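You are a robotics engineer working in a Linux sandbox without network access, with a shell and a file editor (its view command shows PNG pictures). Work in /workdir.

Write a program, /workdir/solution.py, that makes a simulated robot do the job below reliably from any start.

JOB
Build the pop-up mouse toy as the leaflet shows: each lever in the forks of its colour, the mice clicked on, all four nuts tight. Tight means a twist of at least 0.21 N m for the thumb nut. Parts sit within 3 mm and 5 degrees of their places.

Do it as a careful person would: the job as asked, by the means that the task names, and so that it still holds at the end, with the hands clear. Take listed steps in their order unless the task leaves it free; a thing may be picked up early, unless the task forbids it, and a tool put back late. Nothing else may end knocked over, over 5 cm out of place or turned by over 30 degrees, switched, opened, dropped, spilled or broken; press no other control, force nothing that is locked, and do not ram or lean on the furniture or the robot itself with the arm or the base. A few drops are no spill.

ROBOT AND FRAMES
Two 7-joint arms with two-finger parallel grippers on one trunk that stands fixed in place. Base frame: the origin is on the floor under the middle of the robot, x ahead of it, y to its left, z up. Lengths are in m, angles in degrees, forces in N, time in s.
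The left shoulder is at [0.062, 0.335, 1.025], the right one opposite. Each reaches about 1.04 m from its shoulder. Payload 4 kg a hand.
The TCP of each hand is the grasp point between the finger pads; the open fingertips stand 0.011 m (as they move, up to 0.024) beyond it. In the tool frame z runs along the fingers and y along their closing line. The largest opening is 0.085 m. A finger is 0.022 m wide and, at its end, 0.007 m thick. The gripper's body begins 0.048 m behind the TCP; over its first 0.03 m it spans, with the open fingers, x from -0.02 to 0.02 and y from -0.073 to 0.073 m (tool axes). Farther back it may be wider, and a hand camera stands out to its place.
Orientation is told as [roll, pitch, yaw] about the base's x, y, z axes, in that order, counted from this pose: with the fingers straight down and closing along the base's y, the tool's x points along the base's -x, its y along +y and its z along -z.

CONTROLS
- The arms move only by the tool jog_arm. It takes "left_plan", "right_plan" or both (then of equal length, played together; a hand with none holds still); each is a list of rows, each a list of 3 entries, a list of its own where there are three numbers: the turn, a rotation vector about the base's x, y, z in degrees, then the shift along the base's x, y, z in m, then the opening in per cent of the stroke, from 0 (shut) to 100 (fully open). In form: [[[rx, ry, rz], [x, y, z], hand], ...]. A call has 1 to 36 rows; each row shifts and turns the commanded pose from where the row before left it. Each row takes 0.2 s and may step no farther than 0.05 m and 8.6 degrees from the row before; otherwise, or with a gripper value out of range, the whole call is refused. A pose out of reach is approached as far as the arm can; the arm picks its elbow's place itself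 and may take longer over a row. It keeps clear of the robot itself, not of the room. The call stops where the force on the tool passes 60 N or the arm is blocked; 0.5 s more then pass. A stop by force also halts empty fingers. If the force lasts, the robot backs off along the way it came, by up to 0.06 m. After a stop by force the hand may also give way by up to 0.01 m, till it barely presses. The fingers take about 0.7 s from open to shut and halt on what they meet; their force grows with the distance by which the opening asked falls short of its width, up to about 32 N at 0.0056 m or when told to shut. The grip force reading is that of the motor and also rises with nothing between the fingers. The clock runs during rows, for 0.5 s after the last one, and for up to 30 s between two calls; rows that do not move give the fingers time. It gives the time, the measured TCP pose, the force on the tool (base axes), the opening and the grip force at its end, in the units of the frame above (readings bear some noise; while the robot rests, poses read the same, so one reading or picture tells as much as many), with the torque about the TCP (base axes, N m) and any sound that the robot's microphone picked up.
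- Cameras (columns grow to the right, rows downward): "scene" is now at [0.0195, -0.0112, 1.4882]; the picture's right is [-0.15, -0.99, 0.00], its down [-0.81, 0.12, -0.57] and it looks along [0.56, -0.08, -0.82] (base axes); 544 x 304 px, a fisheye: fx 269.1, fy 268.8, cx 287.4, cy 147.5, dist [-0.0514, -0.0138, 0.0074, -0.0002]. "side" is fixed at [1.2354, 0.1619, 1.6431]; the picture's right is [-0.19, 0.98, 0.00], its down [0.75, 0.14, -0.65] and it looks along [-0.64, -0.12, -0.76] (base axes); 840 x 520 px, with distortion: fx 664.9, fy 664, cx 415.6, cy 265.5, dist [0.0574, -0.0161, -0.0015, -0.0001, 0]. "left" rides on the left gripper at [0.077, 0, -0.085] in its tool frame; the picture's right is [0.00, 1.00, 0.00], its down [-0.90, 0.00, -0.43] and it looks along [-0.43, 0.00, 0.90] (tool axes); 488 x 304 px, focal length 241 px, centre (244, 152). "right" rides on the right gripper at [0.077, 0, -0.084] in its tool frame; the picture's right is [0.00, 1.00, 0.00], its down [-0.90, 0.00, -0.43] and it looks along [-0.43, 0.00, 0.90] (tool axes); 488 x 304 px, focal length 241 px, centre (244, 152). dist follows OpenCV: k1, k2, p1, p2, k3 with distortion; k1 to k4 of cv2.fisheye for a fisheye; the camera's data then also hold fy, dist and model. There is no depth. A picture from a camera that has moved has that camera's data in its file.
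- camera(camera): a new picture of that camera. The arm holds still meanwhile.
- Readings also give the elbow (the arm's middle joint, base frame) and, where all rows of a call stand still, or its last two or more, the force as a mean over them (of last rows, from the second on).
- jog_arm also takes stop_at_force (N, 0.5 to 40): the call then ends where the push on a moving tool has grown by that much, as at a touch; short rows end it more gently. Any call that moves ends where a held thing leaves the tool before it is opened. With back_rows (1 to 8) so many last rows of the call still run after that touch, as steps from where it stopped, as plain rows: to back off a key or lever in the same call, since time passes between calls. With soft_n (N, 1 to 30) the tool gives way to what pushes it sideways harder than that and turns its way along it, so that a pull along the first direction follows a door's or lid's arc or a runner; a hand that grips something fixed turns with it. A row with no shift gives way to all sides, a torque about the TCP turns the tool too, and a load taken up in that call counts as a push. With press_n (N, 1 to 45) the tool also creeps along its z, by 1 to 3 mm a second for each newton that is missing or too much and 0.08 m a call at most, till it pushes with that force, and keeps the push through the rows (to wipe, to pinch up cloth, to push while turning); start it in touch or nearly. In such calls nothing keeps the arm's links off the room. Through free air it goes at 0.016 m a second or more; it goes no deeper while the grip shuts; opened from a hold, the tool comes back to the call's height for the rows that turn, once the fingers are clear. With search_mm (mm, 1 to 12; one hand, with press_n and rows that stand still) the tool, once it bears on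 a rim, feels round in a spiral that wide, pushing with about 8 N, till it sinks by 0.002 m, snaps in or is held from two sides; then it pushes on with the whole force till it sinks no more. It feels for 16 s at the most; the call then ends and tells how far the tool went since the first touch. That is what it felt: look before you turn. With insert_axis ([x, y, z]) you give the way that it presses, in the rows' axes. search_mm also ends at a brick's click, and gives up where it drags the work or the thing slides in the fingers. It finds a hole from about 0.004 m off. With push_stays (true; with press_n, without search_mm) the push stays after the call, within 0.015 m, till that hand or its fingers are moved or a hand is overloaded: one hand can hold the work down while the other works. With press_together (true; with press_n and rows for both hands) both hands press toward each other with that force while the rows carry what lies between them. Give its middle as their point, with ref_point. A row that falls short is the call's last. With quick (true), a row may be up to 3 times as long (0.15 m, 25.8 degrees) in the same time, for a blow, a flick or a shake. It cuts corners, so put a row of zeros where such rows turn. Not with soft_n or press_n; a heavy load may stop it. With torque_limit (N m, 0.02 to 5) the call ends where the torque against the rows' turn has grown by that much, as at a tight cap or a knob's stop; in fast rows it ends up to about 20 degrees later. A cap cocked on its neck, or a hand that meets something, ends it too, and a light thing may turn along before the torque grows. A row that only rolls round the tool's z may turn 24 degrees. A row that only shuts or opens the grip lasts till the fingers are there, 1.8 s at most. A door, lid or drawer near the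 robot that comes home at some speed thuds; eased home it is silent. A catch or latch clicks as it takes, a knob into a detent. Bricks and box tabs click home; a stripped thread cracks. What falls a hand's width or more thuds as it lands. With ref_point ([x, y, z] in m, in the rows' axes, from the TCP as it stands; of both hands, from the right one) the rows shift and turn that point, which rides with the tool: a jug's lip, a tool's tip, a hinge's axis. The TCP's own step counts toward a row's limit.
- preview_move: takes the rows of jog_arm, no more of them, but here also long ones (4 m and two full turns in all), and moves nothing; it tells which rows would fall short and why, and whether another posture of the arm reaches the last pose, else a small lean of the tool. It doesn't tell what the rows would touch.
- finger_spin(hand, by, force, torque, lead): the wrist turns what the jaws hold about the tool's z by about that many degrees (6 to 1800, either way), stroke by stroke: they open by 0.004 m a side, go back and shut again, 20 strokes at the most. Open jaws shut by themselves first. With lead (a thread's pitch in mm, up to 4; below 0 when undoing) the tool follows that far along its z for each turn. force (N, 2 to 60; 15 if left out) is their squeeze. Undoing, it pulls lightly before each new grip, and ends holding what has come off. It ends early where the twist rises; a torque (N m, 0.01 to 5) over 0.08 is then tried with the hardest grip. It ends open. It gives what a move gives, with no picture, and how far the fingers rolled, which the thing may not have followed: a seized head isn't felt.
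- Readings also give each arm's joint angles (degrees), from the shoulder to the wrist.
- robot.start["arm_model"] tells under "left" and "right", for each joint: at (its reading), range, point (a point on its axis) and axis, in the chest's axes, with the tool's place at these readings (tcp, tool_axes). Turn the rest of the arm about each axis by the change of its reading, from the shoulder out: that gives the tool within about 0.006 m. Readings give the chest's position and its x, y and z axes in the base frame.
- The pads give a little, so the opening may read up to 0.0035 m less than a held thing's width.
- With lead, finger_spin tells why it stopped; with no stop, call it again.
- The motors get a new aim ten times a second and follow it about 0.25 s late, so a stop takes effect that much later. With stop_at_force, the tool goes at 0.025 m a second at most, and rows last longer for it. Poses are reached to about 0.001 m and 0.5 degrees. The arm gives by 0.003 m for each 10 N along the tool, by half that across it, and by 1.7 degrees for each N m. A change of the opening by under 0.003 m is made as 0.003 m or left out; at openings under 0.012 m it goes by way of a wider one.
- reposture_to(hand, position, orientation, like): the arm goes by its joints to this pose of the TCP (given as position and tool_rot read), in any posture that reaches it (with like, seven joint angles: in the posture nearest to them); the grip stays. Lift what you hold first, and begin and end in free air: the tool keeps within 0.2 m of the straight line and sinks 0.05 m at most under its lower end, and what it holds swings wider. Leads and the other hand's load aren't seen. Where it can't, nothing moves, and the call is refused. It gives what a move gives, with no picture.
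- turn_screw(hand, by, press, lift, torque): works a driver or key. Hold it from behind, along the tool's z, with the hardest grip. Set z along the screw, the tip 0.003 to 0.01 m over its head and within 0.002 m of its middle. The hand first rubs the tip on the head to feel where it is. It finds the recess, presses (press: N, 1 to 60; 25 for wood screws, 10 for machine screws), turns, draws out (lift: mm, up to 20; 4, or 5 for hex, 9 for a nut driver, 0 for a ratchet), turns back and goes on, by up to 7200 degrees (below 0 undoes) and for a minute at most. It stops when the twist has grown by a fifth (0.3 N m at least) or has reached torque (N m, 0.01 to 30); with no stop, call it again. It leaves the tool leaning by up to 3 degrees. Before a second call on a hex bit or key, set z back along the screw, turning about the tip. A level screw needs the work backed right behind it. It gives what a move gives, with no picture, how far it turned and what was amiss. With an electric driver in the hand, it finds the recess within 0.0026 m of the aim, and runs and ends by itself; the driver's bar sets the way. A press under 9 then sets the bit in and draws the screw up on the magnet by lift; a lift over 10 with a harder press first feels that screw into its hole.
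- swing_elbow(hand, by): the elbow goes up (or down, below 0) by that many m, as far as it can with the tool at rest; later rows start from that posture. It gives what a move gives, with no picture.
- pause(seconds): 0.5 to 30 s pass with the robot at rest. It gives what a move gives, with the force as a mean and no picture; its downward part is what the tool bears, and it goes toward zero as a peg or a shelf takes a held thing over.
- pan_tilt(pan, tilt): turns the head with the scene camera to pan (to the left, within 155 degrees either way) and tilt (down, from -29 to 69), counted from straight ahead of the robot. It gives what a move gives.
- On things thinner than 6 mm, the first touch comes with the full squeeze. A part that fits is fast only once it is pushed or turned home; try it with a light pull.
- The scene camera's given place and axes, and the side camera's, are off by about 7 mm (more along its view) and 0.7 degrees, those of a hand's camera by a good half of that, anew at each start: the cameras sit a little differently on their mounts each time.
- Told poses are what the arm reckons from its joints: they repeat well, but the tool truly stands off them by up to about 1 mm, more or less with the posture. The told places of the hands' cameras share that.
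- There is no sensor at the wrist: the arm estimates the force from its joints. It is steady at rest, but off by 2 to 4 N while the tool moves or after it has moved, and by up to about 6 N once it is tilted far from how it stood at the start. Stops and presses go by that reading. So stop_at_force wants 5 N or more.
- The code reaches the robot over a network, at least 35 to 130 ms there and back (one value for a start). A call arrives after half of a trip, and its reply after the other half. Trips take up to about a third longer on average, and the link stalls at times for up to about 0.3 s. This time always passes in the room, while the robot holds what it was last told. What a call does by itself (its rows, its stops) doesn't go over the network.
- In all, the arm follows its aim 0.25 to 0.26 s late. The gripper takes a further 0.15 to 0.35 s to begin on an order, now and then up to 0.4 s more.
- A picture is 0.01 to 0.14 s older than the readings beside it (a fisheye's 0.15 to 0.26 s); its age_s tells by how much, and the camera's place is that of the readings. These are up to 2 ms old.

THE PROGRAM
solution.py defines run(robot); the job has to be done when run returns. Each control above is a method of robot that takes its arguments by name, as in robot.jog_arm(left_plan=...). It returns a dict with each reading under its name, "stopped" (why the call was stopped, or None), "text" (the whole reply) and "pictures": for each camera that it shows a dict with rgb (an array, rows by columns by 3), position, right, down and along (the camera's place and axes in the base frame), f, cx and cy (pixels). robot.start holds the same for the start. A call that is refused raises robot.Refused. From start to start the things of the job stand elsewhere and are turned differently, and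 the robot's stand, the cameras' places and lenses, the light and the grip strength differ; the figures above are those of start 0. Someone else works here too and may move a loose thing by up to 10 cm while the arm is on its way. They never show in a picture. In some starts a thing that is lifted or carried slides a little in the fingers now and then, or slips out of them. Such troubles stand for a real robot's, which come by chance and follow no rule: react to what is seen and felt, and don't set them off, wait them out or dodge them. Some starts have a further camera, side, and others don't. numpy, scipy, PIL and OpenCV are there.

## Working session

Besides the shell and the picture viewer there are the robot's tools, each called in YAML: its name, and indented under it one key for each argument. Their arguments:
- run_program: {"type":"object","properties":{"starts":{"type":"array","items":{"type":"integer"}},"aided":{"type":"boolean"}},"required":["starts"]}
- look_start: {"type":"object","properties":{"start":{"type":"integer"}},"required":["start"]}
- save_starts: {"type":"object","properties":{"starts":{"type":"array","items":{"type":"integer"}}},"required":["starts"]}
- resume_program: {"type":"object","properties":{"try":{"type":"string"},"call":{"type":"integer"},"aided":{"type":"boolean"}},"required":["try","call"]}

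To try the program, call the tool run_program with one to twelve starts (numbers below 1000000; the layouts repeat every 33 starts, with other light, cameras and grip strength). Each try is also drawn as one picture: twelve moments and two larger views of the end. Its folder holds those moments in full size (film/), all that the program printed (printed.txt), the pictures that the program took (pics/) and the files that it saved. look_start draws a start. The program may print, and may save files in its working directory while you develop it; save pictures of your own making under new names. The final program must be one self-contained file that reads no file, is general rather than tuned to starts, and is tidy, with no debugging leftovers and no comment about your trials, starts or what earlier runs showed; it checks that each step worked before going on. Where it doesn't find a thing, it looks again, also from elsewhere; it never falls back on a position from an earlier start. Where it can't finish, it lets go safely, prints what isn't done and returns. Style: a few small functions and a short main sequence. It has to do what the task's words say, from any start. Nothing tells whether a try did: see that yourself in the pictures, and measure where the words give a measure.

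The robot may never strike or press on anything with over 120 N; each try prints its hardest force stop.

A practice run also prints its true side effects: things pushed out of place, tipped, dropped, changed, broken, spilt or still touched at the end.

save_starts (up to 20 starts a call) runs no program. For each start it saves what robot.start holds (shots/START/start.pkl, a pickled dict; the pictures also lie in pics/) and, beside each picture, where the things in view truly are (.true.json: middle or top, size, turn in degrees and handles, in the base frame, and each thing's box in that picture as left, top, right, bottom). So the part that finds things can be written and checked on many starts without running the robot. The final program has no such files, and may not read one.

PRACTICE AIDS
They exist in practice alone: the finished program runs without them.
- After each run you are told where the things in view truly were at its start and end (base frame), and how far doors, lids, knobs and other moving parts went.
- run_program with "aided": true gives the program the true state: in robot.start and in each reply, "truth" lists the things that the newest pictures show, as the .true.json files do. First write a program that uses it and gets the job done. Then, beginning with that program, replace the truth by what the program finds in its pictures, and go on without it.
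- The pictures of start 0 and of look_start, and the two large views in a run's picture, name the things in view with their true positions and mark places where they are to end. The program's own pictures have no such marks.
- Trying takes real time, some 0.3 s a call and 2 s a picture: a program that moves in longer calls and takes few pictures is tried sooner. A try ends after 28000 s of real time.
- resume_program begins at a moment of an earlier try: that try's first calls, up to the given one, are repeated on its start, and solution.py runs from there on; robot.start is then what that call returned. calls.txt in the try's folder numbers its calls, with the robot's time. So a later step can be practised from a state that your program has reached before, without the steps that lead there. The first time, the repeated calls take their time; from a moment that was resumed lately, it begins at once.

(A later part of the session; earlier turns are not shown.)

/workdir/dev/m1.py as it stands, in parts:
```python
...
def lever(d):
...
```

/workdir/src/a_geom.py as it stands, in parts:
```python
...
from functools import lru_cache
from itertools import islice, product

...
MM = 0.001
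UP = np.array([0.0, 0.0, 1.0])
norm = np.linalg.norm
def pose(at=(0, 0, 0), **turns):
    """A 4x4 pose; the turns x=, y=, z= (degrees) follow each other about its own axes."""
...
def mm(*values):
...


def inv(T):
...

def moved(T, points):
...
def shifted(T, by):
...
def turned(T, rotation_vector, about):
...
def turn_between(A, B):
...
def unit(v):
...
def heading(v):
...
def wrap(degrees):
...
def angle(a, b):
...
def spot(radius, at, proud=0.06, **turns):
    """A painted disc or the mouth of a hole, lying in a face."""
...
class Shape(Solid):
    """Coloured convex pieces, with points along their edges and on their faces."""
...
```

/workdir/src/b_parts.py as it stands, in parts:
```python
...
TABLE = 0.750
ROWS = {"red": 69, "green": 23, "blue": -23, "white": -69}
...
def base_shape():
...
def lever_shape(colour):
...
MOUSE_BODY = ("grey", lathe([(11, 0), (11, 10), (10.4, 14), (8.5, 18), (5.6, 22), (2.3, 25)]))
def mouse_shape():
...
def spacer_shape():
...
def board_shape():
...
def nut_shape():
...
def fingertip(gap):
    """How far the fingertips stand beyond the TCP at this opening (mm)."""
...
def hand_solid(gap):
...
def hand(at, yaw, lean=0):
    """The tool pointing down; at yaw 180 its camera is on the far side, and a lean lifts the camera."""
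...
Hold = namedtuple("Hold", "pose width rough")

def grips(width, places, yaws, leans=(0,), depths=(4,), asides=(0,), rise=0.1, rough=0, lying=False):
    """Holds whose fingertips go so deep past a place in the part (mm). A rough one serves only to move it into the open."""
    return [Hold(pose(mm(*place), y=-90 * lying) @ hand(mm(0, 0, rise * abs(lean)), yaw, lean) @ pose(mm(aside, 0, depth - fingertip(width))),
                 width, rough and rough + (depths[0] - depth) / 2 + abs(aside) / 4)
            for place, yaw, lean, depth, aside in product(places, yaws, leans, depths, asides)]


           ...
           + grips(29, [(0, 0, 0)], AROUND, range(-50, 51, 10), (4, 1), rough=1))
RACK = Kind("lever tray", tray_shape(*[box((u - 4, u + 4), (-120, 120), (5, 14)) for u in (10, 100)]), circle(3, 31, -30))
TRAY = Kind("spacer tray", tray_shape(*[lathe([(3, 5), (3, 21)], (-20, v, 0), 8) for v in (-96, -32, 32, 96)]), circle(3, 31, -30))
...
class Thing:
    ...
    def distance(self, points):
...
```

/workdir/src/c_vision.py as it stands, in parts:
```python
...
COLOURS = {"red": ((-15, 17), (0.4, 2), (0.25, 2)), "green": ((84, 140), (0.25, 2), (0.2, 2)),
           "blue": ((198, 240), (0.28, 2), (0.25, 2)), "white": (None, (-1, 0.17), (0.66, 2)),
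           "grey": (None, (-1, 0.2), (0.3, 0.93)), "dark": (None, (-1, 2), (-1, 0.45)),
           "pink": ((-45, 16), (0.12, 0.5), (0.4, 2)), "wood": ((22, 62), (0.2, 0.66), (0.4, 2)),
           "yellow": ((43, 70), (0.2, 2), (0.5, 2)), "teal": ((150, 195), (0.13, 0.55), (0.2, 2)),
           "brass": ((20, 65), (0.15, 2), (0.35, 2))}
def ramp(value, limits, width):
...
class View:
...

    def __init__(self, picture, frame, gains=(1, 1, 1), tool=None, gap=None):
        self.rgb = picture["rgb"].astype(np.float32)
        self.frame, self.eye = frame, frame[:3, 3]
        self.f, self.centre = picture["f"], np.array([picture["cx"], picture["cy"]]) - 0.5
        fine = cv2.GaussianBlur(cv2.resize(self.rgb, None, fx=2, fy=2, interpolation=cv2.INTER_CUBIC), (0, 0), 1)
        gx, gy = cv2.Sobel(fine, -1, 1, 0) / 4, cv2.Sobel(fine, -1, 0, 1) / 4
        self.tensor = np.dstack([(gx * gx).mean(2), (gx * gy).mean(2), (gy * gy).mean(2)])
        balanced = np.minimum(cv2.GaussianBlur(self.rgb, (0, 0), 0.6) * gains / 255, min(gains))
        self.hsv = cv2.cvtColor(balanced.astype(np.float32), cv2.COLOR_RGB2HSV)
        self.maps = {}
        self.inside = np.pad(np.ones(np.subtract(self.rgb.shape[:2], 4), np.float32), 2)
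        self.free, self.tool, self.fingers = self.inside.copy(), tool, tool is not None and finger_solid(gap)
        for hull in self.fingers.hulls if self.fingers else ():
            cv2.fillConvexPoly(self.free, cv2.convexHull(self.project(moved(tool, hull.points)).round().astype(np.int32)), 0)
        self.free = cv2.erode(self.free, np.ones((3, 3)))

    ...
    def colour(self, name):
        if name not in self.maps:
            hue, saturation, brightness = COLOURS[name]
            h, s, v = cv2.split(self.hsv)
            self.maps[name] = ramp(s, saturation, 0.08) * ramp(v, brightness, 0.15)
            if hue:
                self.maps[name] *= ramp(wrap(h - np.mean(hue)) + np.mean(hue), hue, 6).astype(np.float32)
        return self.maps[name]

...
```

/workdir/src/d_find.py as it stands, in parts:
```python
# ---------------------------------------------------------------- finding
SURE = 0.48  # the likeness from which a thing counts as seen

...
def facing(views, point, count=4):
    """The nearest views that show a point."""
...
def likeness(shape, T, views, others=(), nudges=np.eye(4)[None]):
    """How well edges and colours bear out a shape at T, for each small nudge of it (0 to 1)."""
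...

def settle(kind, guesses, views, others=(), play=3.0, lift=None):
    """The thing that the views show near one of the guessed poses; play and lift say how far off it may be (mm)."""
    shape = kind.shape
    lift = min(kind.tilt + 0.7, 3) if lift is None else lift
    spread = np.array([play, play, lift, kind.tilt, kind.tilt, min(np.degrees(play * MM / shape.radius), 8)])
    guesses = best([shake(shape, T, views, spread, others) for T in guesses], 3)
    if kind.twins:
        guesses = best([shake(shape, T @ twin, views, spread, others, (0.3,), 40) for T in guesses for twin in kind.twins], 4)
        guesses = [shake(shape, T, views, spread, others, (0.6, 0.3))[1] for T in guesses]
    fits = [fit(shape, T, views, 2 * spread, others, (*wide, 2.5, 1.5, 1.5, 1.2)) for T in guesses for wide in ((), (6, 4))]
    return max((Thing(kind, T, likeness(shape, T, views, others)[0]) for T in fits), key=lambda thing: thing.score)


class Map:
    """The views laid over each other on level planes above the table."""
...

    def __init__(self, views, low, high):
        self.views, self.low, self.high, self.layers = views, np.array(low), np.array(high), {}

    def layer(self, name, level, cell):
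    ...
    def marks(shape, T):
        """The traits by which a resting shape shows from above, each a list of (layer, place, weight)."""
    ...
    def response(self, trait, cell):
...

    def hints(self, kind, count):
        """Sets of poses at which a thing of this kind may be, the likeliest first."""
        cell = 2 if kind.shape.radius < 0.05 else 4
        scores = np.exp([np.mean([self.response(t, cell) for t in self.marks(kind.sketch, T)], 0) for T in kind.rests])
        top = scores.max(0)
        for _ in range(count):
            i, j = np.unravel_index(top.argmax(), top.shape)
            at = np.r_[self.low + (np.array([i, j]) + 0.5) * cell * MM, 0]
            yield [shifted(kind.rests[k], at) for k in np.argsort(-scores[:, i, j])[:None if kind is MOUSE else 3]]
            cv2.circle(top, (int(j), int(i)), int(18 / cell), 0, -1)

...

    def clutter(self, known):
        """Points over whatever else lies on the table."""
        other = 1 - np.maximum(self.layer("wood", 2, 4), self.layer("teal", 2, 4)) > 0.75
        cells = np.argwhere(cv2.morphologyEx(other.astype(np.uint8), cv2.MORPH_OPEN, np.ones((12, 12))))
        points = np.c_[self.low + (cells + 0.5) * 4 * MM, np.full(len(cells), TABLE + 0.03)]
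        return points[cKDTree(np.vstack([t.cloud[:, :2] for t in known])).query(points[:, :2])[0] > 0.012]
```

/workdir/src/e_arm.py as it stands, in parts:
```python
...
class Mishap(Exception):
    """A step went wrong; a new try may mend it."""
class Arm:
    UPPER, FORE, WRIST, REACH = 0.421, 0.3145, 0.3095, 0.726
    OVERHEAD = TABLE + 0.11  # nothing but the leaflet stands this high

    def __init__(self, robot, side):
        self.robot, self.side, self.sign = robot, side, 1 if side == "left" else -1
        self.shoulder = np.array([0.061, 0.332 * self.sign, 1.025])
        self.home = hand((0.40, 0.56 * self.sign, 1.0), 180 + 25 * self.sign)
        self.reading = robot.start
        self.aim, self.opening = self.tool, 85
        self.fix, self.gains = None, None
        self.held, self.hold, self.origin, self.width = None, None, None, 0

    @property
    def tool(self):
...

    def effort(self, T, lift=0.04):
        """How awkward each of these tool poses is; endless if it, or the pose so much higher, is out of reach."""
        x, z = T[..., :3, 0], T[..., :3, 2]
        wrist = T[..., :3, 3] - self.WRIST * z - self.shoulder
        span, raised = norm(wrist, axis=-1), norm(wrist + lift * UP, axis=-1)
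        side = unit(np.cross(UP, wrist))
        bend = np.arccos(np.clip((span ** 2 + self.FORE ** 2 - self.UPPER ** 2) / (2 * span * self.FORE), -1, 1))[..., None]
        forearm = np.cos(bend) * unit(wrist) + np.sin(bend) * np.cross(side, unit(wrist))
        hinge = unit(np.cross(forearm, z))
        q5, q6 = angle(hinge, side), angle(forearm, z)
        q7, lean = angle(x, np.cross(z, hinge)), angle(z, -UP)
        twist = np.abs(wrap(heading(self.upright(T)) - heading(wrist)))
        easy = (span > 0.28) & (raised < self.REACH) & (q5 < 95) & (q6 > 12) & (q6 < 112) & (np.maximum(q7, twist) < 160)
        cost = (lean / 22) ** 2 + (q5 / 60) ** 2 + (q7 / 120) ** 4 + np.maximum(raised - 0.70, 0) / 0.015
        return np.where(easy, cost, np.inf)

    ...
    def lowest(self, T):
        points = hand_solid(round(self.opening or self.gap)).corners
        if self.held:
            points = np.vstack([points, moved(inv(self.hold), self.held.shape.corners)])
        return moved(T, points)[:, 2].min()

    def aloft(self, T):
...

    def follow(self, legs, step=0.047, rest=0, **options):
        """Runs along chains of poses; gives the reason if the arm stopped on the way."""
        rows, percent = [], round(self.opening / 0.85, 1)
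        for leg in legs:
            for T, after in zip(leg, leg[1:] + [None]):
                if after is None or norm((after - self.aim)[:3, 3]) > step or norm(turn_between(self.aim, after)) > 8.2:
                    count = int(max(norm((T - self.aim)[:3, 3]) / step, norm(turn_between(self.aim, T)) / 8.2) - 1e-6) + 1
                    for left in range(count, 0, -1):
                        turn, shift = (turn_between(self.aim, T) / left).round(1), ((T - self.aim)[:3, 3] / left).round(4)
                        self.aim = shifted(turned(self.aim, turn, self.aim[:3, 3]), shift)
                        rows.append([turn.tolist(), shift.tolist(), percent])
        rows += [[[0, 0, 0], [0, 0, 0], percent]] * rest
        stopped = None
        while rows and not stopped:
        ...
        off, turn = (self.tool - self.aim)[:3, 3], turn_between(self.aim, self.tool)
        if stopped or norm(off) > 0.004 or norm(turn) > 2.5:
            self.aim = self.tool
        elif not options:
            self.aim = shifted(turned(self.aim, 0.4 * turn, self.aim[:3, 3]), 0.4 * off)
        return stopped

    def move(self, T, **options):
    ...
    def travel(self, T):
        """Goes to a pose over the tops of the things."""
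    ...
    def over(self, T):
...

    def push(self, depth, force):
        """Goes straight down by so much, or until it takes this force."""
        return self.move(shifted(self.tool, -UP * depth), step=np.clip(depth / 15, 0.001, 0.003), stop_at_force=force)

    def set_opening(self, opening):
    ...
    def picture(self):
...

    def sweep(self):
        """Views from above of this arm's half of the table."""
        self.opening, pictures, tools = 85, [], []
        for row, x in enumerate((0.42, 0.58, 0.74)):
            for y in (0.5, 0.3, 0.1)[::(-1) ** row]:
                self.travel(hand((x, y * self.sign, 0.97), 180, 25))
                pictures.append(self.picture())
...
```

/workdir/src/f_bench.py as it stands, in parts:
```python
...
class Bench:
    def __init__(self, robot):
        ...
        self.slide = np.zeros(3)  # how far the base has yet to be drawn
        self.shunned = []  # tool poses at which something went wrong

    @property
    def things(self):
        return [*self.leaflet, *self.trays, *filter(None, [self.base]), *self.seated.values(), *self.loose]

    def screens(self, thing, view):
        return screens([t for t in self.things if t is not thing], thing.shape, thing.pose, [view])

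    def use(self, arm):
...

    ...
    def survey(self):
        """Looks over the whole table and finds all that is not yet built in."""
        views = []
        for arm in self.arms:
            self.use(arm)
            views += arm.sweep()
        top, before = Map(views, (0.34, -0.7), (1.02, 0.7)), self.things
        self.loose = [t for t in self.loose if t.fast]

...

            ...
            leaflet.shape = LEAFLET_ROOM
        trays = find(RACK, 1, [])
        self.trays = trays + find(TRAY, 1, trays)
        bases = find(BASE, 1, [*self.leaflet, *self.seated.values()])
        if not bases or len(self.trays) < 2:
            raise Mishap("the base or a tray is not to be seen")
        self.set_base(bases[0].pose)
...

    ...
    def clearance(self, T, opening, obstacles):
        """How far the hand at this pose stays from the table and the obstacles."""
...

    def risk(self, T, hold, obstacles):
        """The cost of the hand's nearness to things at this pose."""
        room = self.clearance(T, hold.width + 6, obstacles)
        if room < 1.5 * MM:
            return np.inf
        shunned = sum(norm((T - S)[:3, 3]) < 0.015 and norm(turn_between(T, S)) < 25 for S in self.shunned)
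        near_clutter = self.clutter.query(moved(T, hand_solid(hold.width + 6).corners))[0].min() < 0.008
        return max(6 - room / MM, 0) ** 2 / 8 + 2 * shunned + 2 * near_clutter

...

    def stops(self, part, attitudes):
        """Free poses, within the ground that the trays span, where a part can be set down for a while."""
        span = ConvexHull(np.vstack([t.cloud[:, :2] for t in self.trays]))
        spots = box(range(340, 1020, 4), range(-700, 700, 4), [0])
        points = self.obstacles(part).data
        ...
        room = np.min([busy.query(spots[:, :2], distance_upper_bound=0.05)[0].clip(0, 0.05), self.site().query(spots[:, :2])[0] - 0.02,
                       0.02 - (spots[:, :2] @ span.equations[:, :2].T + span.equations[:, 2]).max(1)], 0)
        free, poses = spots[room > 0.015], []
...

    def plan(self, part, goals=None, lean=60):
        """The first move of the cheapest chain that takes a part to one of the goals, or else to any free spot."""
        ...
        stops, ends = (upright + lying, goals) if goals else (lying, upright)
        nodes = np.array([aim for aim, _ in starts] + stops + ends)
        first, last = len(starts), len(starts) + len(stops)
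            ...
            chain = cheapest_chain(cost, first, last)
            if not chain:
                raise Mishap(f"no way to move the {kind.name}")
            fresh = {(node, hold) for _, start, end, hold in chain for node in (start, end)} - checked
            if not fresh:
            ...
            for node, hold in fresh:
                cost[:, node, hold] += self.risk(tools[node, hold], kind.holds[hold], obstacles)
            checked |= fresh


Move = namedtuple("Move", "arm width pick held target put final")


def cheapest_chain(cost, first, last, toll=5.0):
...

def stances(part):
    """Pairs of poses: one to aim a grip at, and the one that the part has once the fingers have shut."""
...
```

View /workdir/runs/016_start136/film.png

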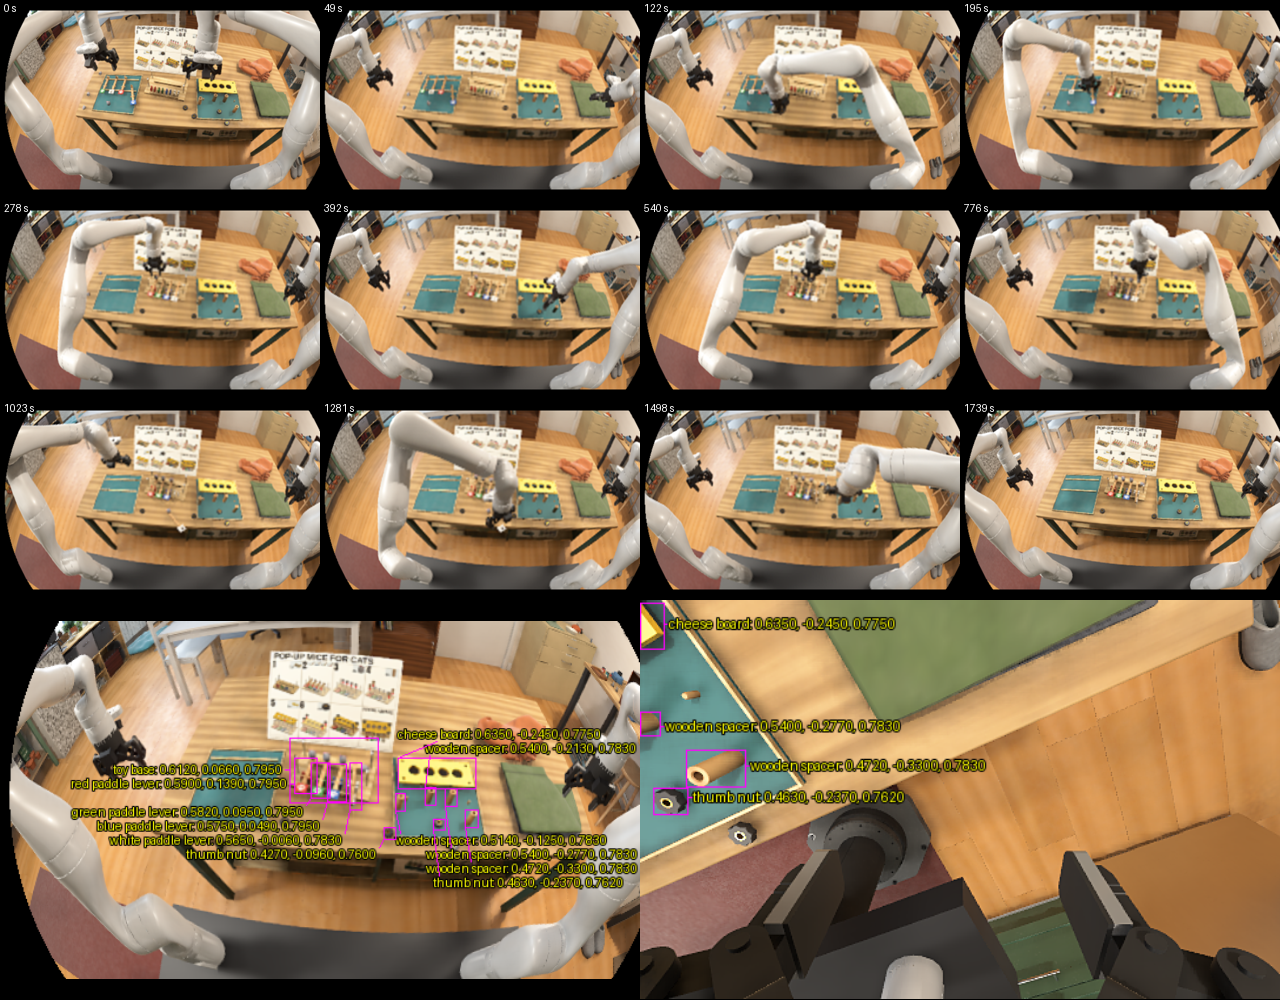

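```bash
cd /workdir && cp -r src /tmp/src_016 && python3 - <<'E'
import re
def sub(f,a,b,n=1):
    s=open(f).read(); assert s.count(a)>=1,(f,a); assert n==0 or s.count(a)==n,(f,a,s.count(a)); open(f,'w').write(s.replace(a,b))
f='src/b_parts.py'
s=open(f).read()
i=s.index('def grips('); j=s.index('RACK = Kind')
s=s[:i]+'''def grips(width, places, yaws, leans=(0,), depth=4, rise=0.1, rough=0, **side):
    """Holds whose fingertips go so deep past a place in the part (mm). A rough one serves only to move the part on the table."""
    return [Hold(pose(mm(*place), **side) @ hand(mm(0, 0, rise * abs(lean)), yaw, lean) @ pose(mm(0, 0, depth - fingertip(width))), width, rough)
            for place, yaw, lean in product(places, yaws, leans)]


def circle(step, end=360, start=0, **turns):
    return [pose(z=a, **turns) for a in np.arange(start, end, step)]


class Kind:
    """A sort of thing: its shape, how it rests as a rule and after a fall, poses of it that look much alike, and its holds."""

    def __init__(self, name, shape, rests, tumbles=(), twins=(), lift=0.0, tilt=0.2, sketch=None, holds=()):
        self.name, self.shape, self.sketch, self.tilt = name, shape, sketch or shape, tilt
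        self.holds, self.tools = holds, np.array([hold.pose for hold in holds])
        self.twins = [pose(shape.middle) @ T @ pose(-shape.middle) for T in twins]
        self.rests = [self.resting(T, (0, 0, TABLE + lift * MM)) for T in rests]
        self.spills = [self.resting(T, (0, 0, TABLE + z * MM)) for T in (*rests, *tumbles) for z in (3, 14, 30, 50, 78) if lift]

    def resting(self, T, place):
        """The pose with the attitude of T in which the thing rests on this place."""
        return shifted(T, place - np.r_[moved(T, self.shape.middle)[:2], moved(T, self.shape.corners)[:, 2].min()])


LEANS, STEEP, AROUND = range(-40, 41, 10), range(-50, 51, 10), range(0, 360, 15)
BASE = Kind("base", base_shape(), circle(4), holds=grips(28, [(-43, 23, 35), (-43, -23, 35)], (0, 180), range(-20, 21, 10), rise=0))
LEVER_HOLDS = (grips(12, [(u, 0, 1) for u in (30, 40, 50, 58, 65)], (0, 180), LEANS, rise=0.11)
               + grips(12, [(65, 0, 11)], AROUND, LEANS, rough=1)
               + [hold for width, roll in ((10, 90), (12, 180), (10, -90))
                  for hold in grips(width, [(22, 0, 0), (38, 0, 0)], (0, 180), (-20, 0, 20), rough=1, x=roll)])
LEVERS = [Kind(f"{colour} lever", lever_shape(colour), circle(6), circle(6, y=5, x=85) + circle(6, y=5, x=-85) + circle(6, y=-8, x=180),
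               twins=[pose(x=a) for a in range(-60, 61, 20)], lift=10, tilt=6, holds=LEVER_HOLDS) for colour in ROWS]
MOUSE = Kind("mouse", mouse_shape(), [pose()] + circle(20, y=97), twins=circle(24), lift=2.5, tilt=5, sketch=Shape(MOUSE_BODY),
             holds=grips(22, [(0, 0, 6.5)], AROUND, STEEP, rise=0.09) + grips(22, [(0, 0, 7)], (0, 180), LEANS, rough=1, y=-90))
SPACER = Kind("spacer", spacer_shape(), [pose()] + circle(10, 180, y=90), lift=2.5, tilt=1,
              holds=grips(20, [(0, 0, 10)], range(0, 360, 30), STEEP, rise=0)
              + grips(20, [(0, 0, z) for z in (-15, 0, 15)], (0, 180), LEANS, rough=1, y=-90))
BOARD = Kind("board", board_shape(), circle(4, 180), lift=21, tilt=0.5,
             holds=grips(33, [(u, v, 5) for u in (-31.5, 31.5) for v in (-23, 23)], (90, 270)))
NUT = Kind("nut", nut_shape(), [pose()], circle(20, 180, y=90), twins=circle(11.25, 45), lift=2.5, tilt=6,
           holds=grips(29, [(0, 0, 0)], AROUND, LEANS, rise=0.05) + grips(29, [(0, 0, 0)], AROUND, STEEP, rough=1)
           + grips(29, [(0, 0, 0)], AROUND, LEANS, depth=1, rough=2.5))
'''+s[j:]
s=s.replace('''    @property
    def cloud(self):''','''    @property
    def tilt(self):
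        return angle(self.pose[:3, 2], UP)

    @property
    def cloud(self):''')
open(f,'w').write(s)

f='src/c_vision.py'
sub(f,'''    def __init__(self, picture, frame, gains=(1, 1, 1), tool=None, gap=None):
        self.rgb = picture["rgb"].astype(np.float32)
''','''    def __init__(self, picture, frame, gains=(1, 1, 1), tool=None, gap=None):
        self.rgb = picture["rgb"].astype(np.float32)
        self.shade = 0.5 if frame[2, 3] < TABLE + 0.3 else 1  # a hand close by takes light away
''')
sub(f,'''            hue, saturation, brightness = COLOURS[name]
''','''            hue, saturation, (dim, bright) = COLOURS[name]
''')
sub(f,'ramp(v, brightness, 0.15)','ramp(v, (dim * self.shade, bright), 0.15)')

f='src/d_find.py'
sub(f,'''SURE = 0.48  # the likeness from which a thing counts as seen''','''SURE, CLEAR = 0.48, 0.62  # the likeness from which a thing counts as seen, and as seen beyond doubt''')
sub(f,'''def settle(kind, guesses, views, others=(), play=3.0, lift=None):
    """The thing that the views show near one of the guessed poses; play and lift say how far off it may be (mm)."""
    shape = kind.shape
    lift = min(kind.tilt + 0.7, 3) if lift is None else lift
    spread = np.array([play, play, lift, kind.tilt, kind.tilt, min(np.degrees(play * MM / shape.radius), 8)])
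''','''def settle(kind, guesses, views, others=(), play=3.0, lift=None, tilt=None):
    """The thing that the views show near one of the guessed poses; play, lift (mm) and tilt say how far off it may be."""
    shape, tilt = kind.shape, tilt or kind.tilt
    spread = np.array([play, play, lift or min(tilt + 0.7, 3), tilt, tilt, min(np.degrees(play * MM / shape.radius), 8)])
''')
sub(f,'''    def __init__(self, views, low, high):
        self.views, self.low, self.high, self.layers = views, np.array(low), np.array(high), {}
''','''    def __init__(self, views, low, high, mirages=()):
        self.views, self.low, self.high, self.layers = views, np.array(low), np.array(high), {}
        self.mirages = mirages
''')
s=open(f).read()
i=s.index('    def hints('); j=s.index('    def clutter(')
s=s[:i]+'''    def hints(self, kind, rests):
        """Sets of poses at which a thing of this kind may be, the likeliest first."""
        cell = 2 if kind.shape.radius < 0.05 else 4
        scores = np.array([np.mean([self.response(t, cell) for t in self.marks(kind.sketch, T)], 0) for T in rests], np.float16)
        top = np.exp(scores.max(0).astype(np.float32))
        for _ in range(40):
            i, j = np.unravel_index(top.argmax(), top.shape)
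            at = np.r_[self.low + (np.array([i, j]) + 0.5) * cell * MM, 0]
            yield [shifted(rests[k], at) for k in np.argsort(-scores[:, i, j])[:19 if kind is MOUSE else 3 if rests is kind.rests else 10]]
            cv2.circle(top, (int(j), int(i)), int(18 / cell), 0, -1)

    def examine(self, kind, guesses, known, **play):
        """The thing near the guesses; it scores less where a close look was in vain, and nothing if it is another lever."""
        views = facing(self.views, moved(guesses[0], kind.shape.middle))
        if not views:
            return Thing(kind, guesses[0])
        thing = settle(kind, guesses, views, screens(known, kind.shape, guesses[0], views), **play)
        thing.score -= 0.06 * sum(norm(thing.middle - place) < 0.02 for place in self.mirages)
        if kind in LEVERS and kind is not max(LEVERS, key=lambda other: likeness(other.shape, thing.pose, views)[0]):
            thing.score = 0
        return thing

    def find(self, kind, count, known, earlier=()):
        """Up to count things of a kind that are not among the known ones; if in doubt, also tumbled or on top of others."""
        def taken(T, among):
            core = moved(T, kind.shape.hulls[0].points.mean(0))
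            return any(other.distance(core)[0] < 1.5 * MM for other in among)

        found, things = [self.examine(kind, [T], known) for T in earlier], []
        for rests, spare, play in ((kind.rests, 3 if count > 1 else 1, {}), (kind.spills, 4, dict(lift=5, tilt=6))):
            clear = [thing for thing in things if thing.score > CLEAR]
            if rests and len(clear) < count:
                hints = (guesses for guesses in self.hints(kind, rests) if not taken(guesses[0], known + clear))
                found += [self.examine(kind, guesses, known, **play) for guesses in islice(hints, count - len(clear) + spare)]
                things = []
                for thing in sorted(found, key=lambda thing: -thing.score):
                    if thing.score > SURE and not taken(thing.pose, known + things):
                        things.append(thing)
        return things[:count]

'''+s[j:]
open(f,'w').write(s)

f='src/e_arm.py'
sub(f,'''    OVERHEAD = TABLE + 0.11  # nothing but the leaflet stands this high
''','''    OVERHEAD = TABLE + 0.11  # nothing but the leaflet stands this high
    GIVE = 0.3 * MM  # sideways, for each newton
''')
sub(f,'''self.origin, self.width = None, None, None, 0
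''','''self.origin, self.width = None, None, None, 0
        self.clicked = False
''')
sub(f,'''    def effort(self''','''    @property
    def force(self):
        return np.array(self.reading[f"{self.side}_wrist_force"])

    def effort(self''')
sub(f,'''        if self.held:
            self.held.pose = self.tool @ inv(self.hold)
            self.held.fast |= "heard: snap" in self.reading["text"]
''','''        self.clicked |= "heard: snap" in self.reading["text"]
        if self.held:
            self.held.pose = self.tool @ inv(self.hold)
''')
sub(f,'def follow(self, legs, step=0.047, rest=0, **options):','def follow(self, legs, step=0.047, rest=0, loaded=False, **options):')
sub(f,'''        if stopped or norm(off) > 0.004 or norm(turn) > 2.5:
            self.aim = self.tool
        elif not options:
            self.aim = shifted(turned(self.aim, 0.4 * turn, self.aim[:3, 3]), 0.4 * off)
''','''        if stopped:
            self.aim = self.tool
        elif not loaded and not options:
            share = 0.4 if norm(off) < 0.004 and norm(turn) < 2.5 else 1
            self.aim = shifted(turned(self.aim, share * turn, self.aim[:3, 3]), share * off)
''')
sub(f,'''    def push(self, depth, force):
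        """Goes straight down by so much, or until it takes this force."""
        return self.move(shifted(self.tool, -UP * depth), step=np.clip(depth / 15, 0.001, 0.003), stop_at_force=force)
''','''    def press(self, T, force, depth):
        """Presses down in small steps, each set back on the plumb line through T, until a click, this force, or this depth under T."""
        idle = self.force
        for _ in range(40):
            load = self.force - idle
            if self.clicked or load[2] > force or self.over(T) < -depth:
                break
            drift = (self.tool - T)[:3, 3] - self.GIVE * load
            aim = turned(self.aim, 0.7 * turn_between(self.tool, T), self.aim[:3, 3])
            self.move(shifted(aim, np.r_[-0.8 * drift[:2], -2.2 * MM]), loaded=True)
        self.move(self.tool, step=0.008, rest=1, loaded=True)
''')
sub(f,'''    def sweep(self):
        """Views from above of this arm's half of the table."""
        self.opening, pictures, tools = 85, [], []
''','''    def sweep(self, shift):
        """Views from above of this arm's half of the table."""
        self.opening, pictures, tools = 85, [], []
''')
sub(f,'self.travel(hand((x, y * self.sign, 0.97), 180, 25))','self.travel(hand(shift + (x, y * self.sign, 0.97), 180, 25))')

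f='src/f_bench.py'
sub(f,'''        self.shunned = []  # tool poses at which something went wrong
''','''        self.shunned = []  # tool poses at which something went wrong
        self.mirages = []  # places at which a close look found nothing
        self.viewpoints = cycle([mm(0, 0, 0), mm(-60, 50, 0), mm(-30, -50, 0), mm(-80, 0, 20)])
''')
sub(f,'''        views = []
        for arm in self.arms:
            self.use(arm)
            views += arm.sweep()
        top, before = Map(views, (0.34, -0.7), (1.02, 0.7)), self.things
''','''        views, shift = [], next(self.viewpoints)
        for arm in self.arms:
            self.use(arm)
            views += arm.sweep(shift)
        top, before = Map(views, (0.34, -0.7), (1.02, 0.7), self.mirages), self.things
''')
sub(f,'''        trays = find(RACK, 1, [])
        self.trays = trays + find(TRAY, 1, trays)
''','''        trays = find(RACK, 1, []) or self.trays[:1]
        self.trays = trays + (find(TRAY, 1, trays) or self.trays[1:])
''')
sub(f,'''        if not bases or len(self.trays) < 2:
            raise''','''        if not bases or [tray.kind for tray in self.trays] != [RACK, TRAY]:
            self.trays = []
            raise''')
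sub(f,'''    def stops(self, part, attitudes):
        """Free poses, within the ground that the trays span, where a part can be set down for a while."""
        span = ConvexHull(np.vstack([t.cloud[:, :2] for t in self.trays]))
''','''    def outside(self, points):
        """How far the points lie outside the ground that the trays span."""
        sides = ConvexHull(np.vstack([moved(t.pose, t.shape.corners)[:, :2] for t in self.trays])).equations
        return (points[..., :2] @ sides[:, :2].T + sides[:, 2]).max(-1)

    def stops(self, part, attitudes):
        """Free poses in which a part can be set down for a while."""
''')
sub(f,'''                       0.02 - (spots[:, :2] @ span.equations[:, :2].T + span.equations[:, 2]).max(1)], 0)''','''                       0.02 - self.outside(spots)], 0)''')
s=open(f).read()
i=s.index('    def plan('); j=s.index('        nodes = np.array(')
s=s[:i]+'''    def plan(self, part, goals=None, lean=60, direct=False):
        """The first move of the cheapest chain that takes a part to one of the goals, or else upright to any free spot."""
        kind, obstacles = part.kind, self.obstacles(part)
        starts, upright, lying = stances(part), [], []
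        if tumbled(part):
            rolls = [a for a in (roll_of(part) - 45, roll_of(part) + 45) if abs(wrap(a)) < abs(roll_of(part)) - 20]
            upright = [shifted(T, UP * 7 * MM) for T in self.stops(part, [pose(x=a) for a in rolls])]
        elif not direct and kind is not BOARD:
            upright = self.stops(part, [pose()])
            lying = self.stops(part, [aim for aim, _ in starts]) if part.tilt > 45 and kind not in LEVERS else []
        stops, ends = (upright + lying, goals) if goals else (lying, upright)
'''+s[j:]
s=s.replace('''            if not chain:
                raise Mishap(f"no way to move the {kind.name}")
''','''            if not chain and direct:
                raise Mishap(f"no way to grip the {kind.name}")
            if not chain:
                return self.shove(part, obstacles)
''')
s=s.replace('''

Move = namedtuple(''','''
    def shove(self, part, obstacles):
        """A push with the shut fingers that takes a hemmed-in part into the open."""
        cloud, options = part.cloud, []
        bottom, top = cloud[:, 2].min(), cloud[:, 2].max()
        walls = cKDTree(obstacles.data[obstacles.data[:, 2] > bottom + 4 * MM, :2])
        for turn, length in product(circle(20), mm(12, 18, 26)):
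            way = turn[:3, 1]
            room = np.mean([min(walls.query((cloud + k * length * way)[:, :2])[0].min(), 0.014) for k in (0.3, 0.6, 1, 1)])
            cost = (length / 8 - room + max(self.outside(part.middle + length * way), 0) / 8) / MM
            behind = part.middle - way * (((part.middle - cloud) @ way).max() + 0.011)
            heights = np.arange(bottom + 3 * MM, min(top - 5 * MM, bottom + 0.02), 2 * MM)
            tools = np.array([pose(np.r_[behind[:2], z]) @ turn @ hand((0, 0, 0), yaw, lean) @ pose(mm(0, 0, -fingertip(0)))
                              for z, yaw, lean in product(heights, (0, 180), (-30, -15, 0, 15, 30))])
            for arm in self.arms:
                costs = cost + arm.effort(tools, 0.06) + np.repeat(heights - bottom, 10) / (6 * MM)
                options += [(c, arm, T, (length + 0.004) * way) for c, T in zip(costs, tools) if np.isfinite(c) and room > 3 * MM]
        for _, arm, T, push in sorted(options, key=lambda option: option[0]):
            if all(self.risk(shifted(T, k * push), 0, obstacles) < 2 for k in (0, 0.5, 1)):
                return Move(arm, 0, T, part.pose, shifted(part.pose, push - 0.004 * unit(push)), shifted(T, push), False)
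        raise Mishap(f"no way to move the {part.kind.name}")


Move = namedtuple(''')
s=s.replace('''    def risk(self, T, hold, obstacles):
        """The cost of the hand's nearness to things at this pose."""
        room = self.clearance(T, hold.width + 6, obstacles)
''','''    def risk(self, T, opening, obstacles):
        """The cost of the hand's nearness to things at this pose."""
        room = self.clearance(T, opening, obstacles)
''').replace('hand_solid(hold.width + 6).corners','hand_solid(opening).corners').replace('self.risk(tools[node, hold], kind.holds[hold], obstacles)','self.risk(tools[node, hold], kind.holds[hold].width + 6, obstacles)')
i=s.index('def stances(')
s=s[:i]+'''def roll_of(part):
    return np.degrees(np.arctan2(part.pose[2, 1], part.pose[2, 2]))


def tumbled(part):
    """Whether it is a lever on its side or back, which has to be tipped over its edge."""
    return part.kind in LEVERS and abs(roll_of(part)) > 70


def stances(part):
    """Pairs of poses: one to aim a grip at, and the one that the part has once the fingers have shut."""
    T, kind = part.pose, part.kind
    if kind in LEVERS:
        roll = (roll_of(part) + 45) % 90 - 45 if tumbled(part) else roll_of(part)
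        return [(P, P) for P in (T @ pose(x=-np.clip(roll, -most, most)) for most in ((0, 10, 20, 30) if abs(roll) > 3 else (3,)))]
    if kind is MOUSE and part.tilt > 30:
        waist = pose(moved(T, mm(0, 0, 10)), z=heading(T[:3, 2]))
        return [tuple(waist @ pose(y=tilt) @ pose(mm(0, 0, -10)) for tilt in (min(part.tilt, 80), part.tilt))]
    if kind in (SPACER, NUT) and part.tilt > 45:
        ends = [pose(T[:3, 3], z=heading(end), y=angle(end, UP)) for end in (T[:3, 2], -T[:3, 2])]
        return [(P @ pose(mm(0, 0, 9), y=-5) @ pose(mm(0, 0, -9)), P) for P in ends]
    return [(T, T)]
'''
open(f,'w').write(s)
sub('src/a_geom.py','from itertools import islice, product','from itertools import cycle, islice, product')
E
grep -n "^survey" runs/016_start13[2357]/log.txt | cut -c1-2000 | sed 's/\[[^]]*\]//g' | cut -c1-420 | awk 'NR%5==1'
```

```text
runs/016_start132/log.txt:29:survey 84s leaflet 0.62 ; lever tray 0.80 ; spacer tray 0.68 ; base 0.00 ; board 0.94 ; red lever 0.74 ; green lever 0.74 ; blue lever 0.78 ; white lever 0.72 ; nut 0.76 ; nut 0.76 ; nut 0.75 ; nut 0.70 ; spacer 0.82 ; spacer 0.82 ; spacer 0.81 ; spacer 0.80 ; mouse 0.68 ; mouse 0.64 ; mouse 0.59 ; mouse 0.59 
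runs/016_start132/log.txt:256:survey 111s leaflet 0.62 ; lever tray 0.80 ; spacer tray 0.67 ; base 0.00 ; board 0.94 ; red lever 0.75 ; green lever 0.75 ; blue lever 0.79 ; white lever 0.73 ; nut 0.76 ; nut 0.75 ; nut 0.73 ; nut 0.71 ; spacer 0.82 ; spacer 0.81 ; spacer 0.81 ; spacer 0.80 ; mouse 0.68 ; mouse 0.64 ; mouse 0.61 ; mouse 0.60 
runs/016_start133/log.txt:369:survey 69s leaflet 0.73 ; lever tray 0.78 ; spacer tray 0.71 ; base 0.00 ; red lever 0.75 ; green lever 0.72 ; blue lever 0.75 ; white lever 0.70 ; board 0.90 ; nut 0.69 ; nut 0.67 ; nut 0.64 ; nut 0.63 ; spacer 0.79 ; spacer 0.75 ; spacer 0.74 ; spacer 0.73 ; mouse 0.65 ; mouse 0.65 ; mouse 0.59 ; mouse 0.55 
runs/016_start133/log.txt:624:survey 69s leaflet 0.73 ; lever tray 0.78 ; spacer tray 0.71 ; base 0.00 ; red lever 0.75 ; green lever 0.72 ; blue lever 0.75 ; white lever 0.70 ; mouse 0.65 ; board 0.91 ; nut 0.68 ; nut 0.66 ; nut 0.64 ; nut 0.62 ; spacer 0.79 ; spacer 0.76 ; spacer 0.75 ; spacer 0.74 ; mouse 0.64 ; mouse 0.61 ; mouse 0.53 
runs/016_start135/log.txt:478:survey 76s leaflet 0.50 ; lever tray 0.87 ; spacer tray 0.73 ; base 0.00 ; red lever 0.79 ; green lever 0.79 ; blue lever 0.81 ; white lever 0.76 ; mouse 0.53 ; mouse 0.62 ; mouse 0.61 ; board 0.91 ; nut 0.70 ; nut 0.70 ; nut 0.66 ; nut 0.65 ; spacer 0.79 ; spacer 0.79 ; spacer 0.77 ; spacer 0.76 ; mouse 0.66 
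runs/016_start135/log.txt:691:survey 56s leaflet 0.50 ; lever tray 0.87 ; spacer tray 0.72 ; base 0.00 ; red lever 0.79 ; green lever 0.79 ; blue lever 0.81 ; white lever 0.76 ; mouse 0.53 ; mouse 0.62 ; mouse 0.61 ; board 0.91 ; nut 0.76 ; nut 0.69 ; nut 0.68 ; nut 0.67 ; spacer 0.79 ; spacer 0.76 ; spacer 0.76 ; spacer 0.75 ; mouse 0.65 
runs/016_start137/log.txt:347:survey 72s leaflet 0.54 ; lever tray 0.80 ; spacer tray 0.66 ; base 0.00 ; red lever 0.74 ; green lever 0.69 ; blue lever 0.70 ; white lever 0.70 ; mouse 0.56 ; board 0.91 ; nut 0.78 ; nut 0.72 ; nut 0.70 ; nut 0.66 ; spacer 0.75 ; spacer 0.75 ; spacer 0.73 ; spacer 0.72 ; mouse 0.67 ; mouse 0.61 ; mouse 0.59 
runs/016_start137/log.txt:896:survey 46s leaflet 0.58 ; lever tray 0.80 ; spacer tray 0.66 ; base 0.00 ; red lever 0.74 ; green lever 0.69 ; blue lever 0.70 ; white lever 0.70 ; mouse 0.56 ; mouse 0.55 ; mouse 0.59 ; mouse 0.60 ; spacer 0.73 ; board 0.91 ; nut 0.77 ; nut 0.74 ; nut 0.70 ; nut 0.67 ; spacer 0.75 ; spacer 0.73 ; spacer 0.55 
```

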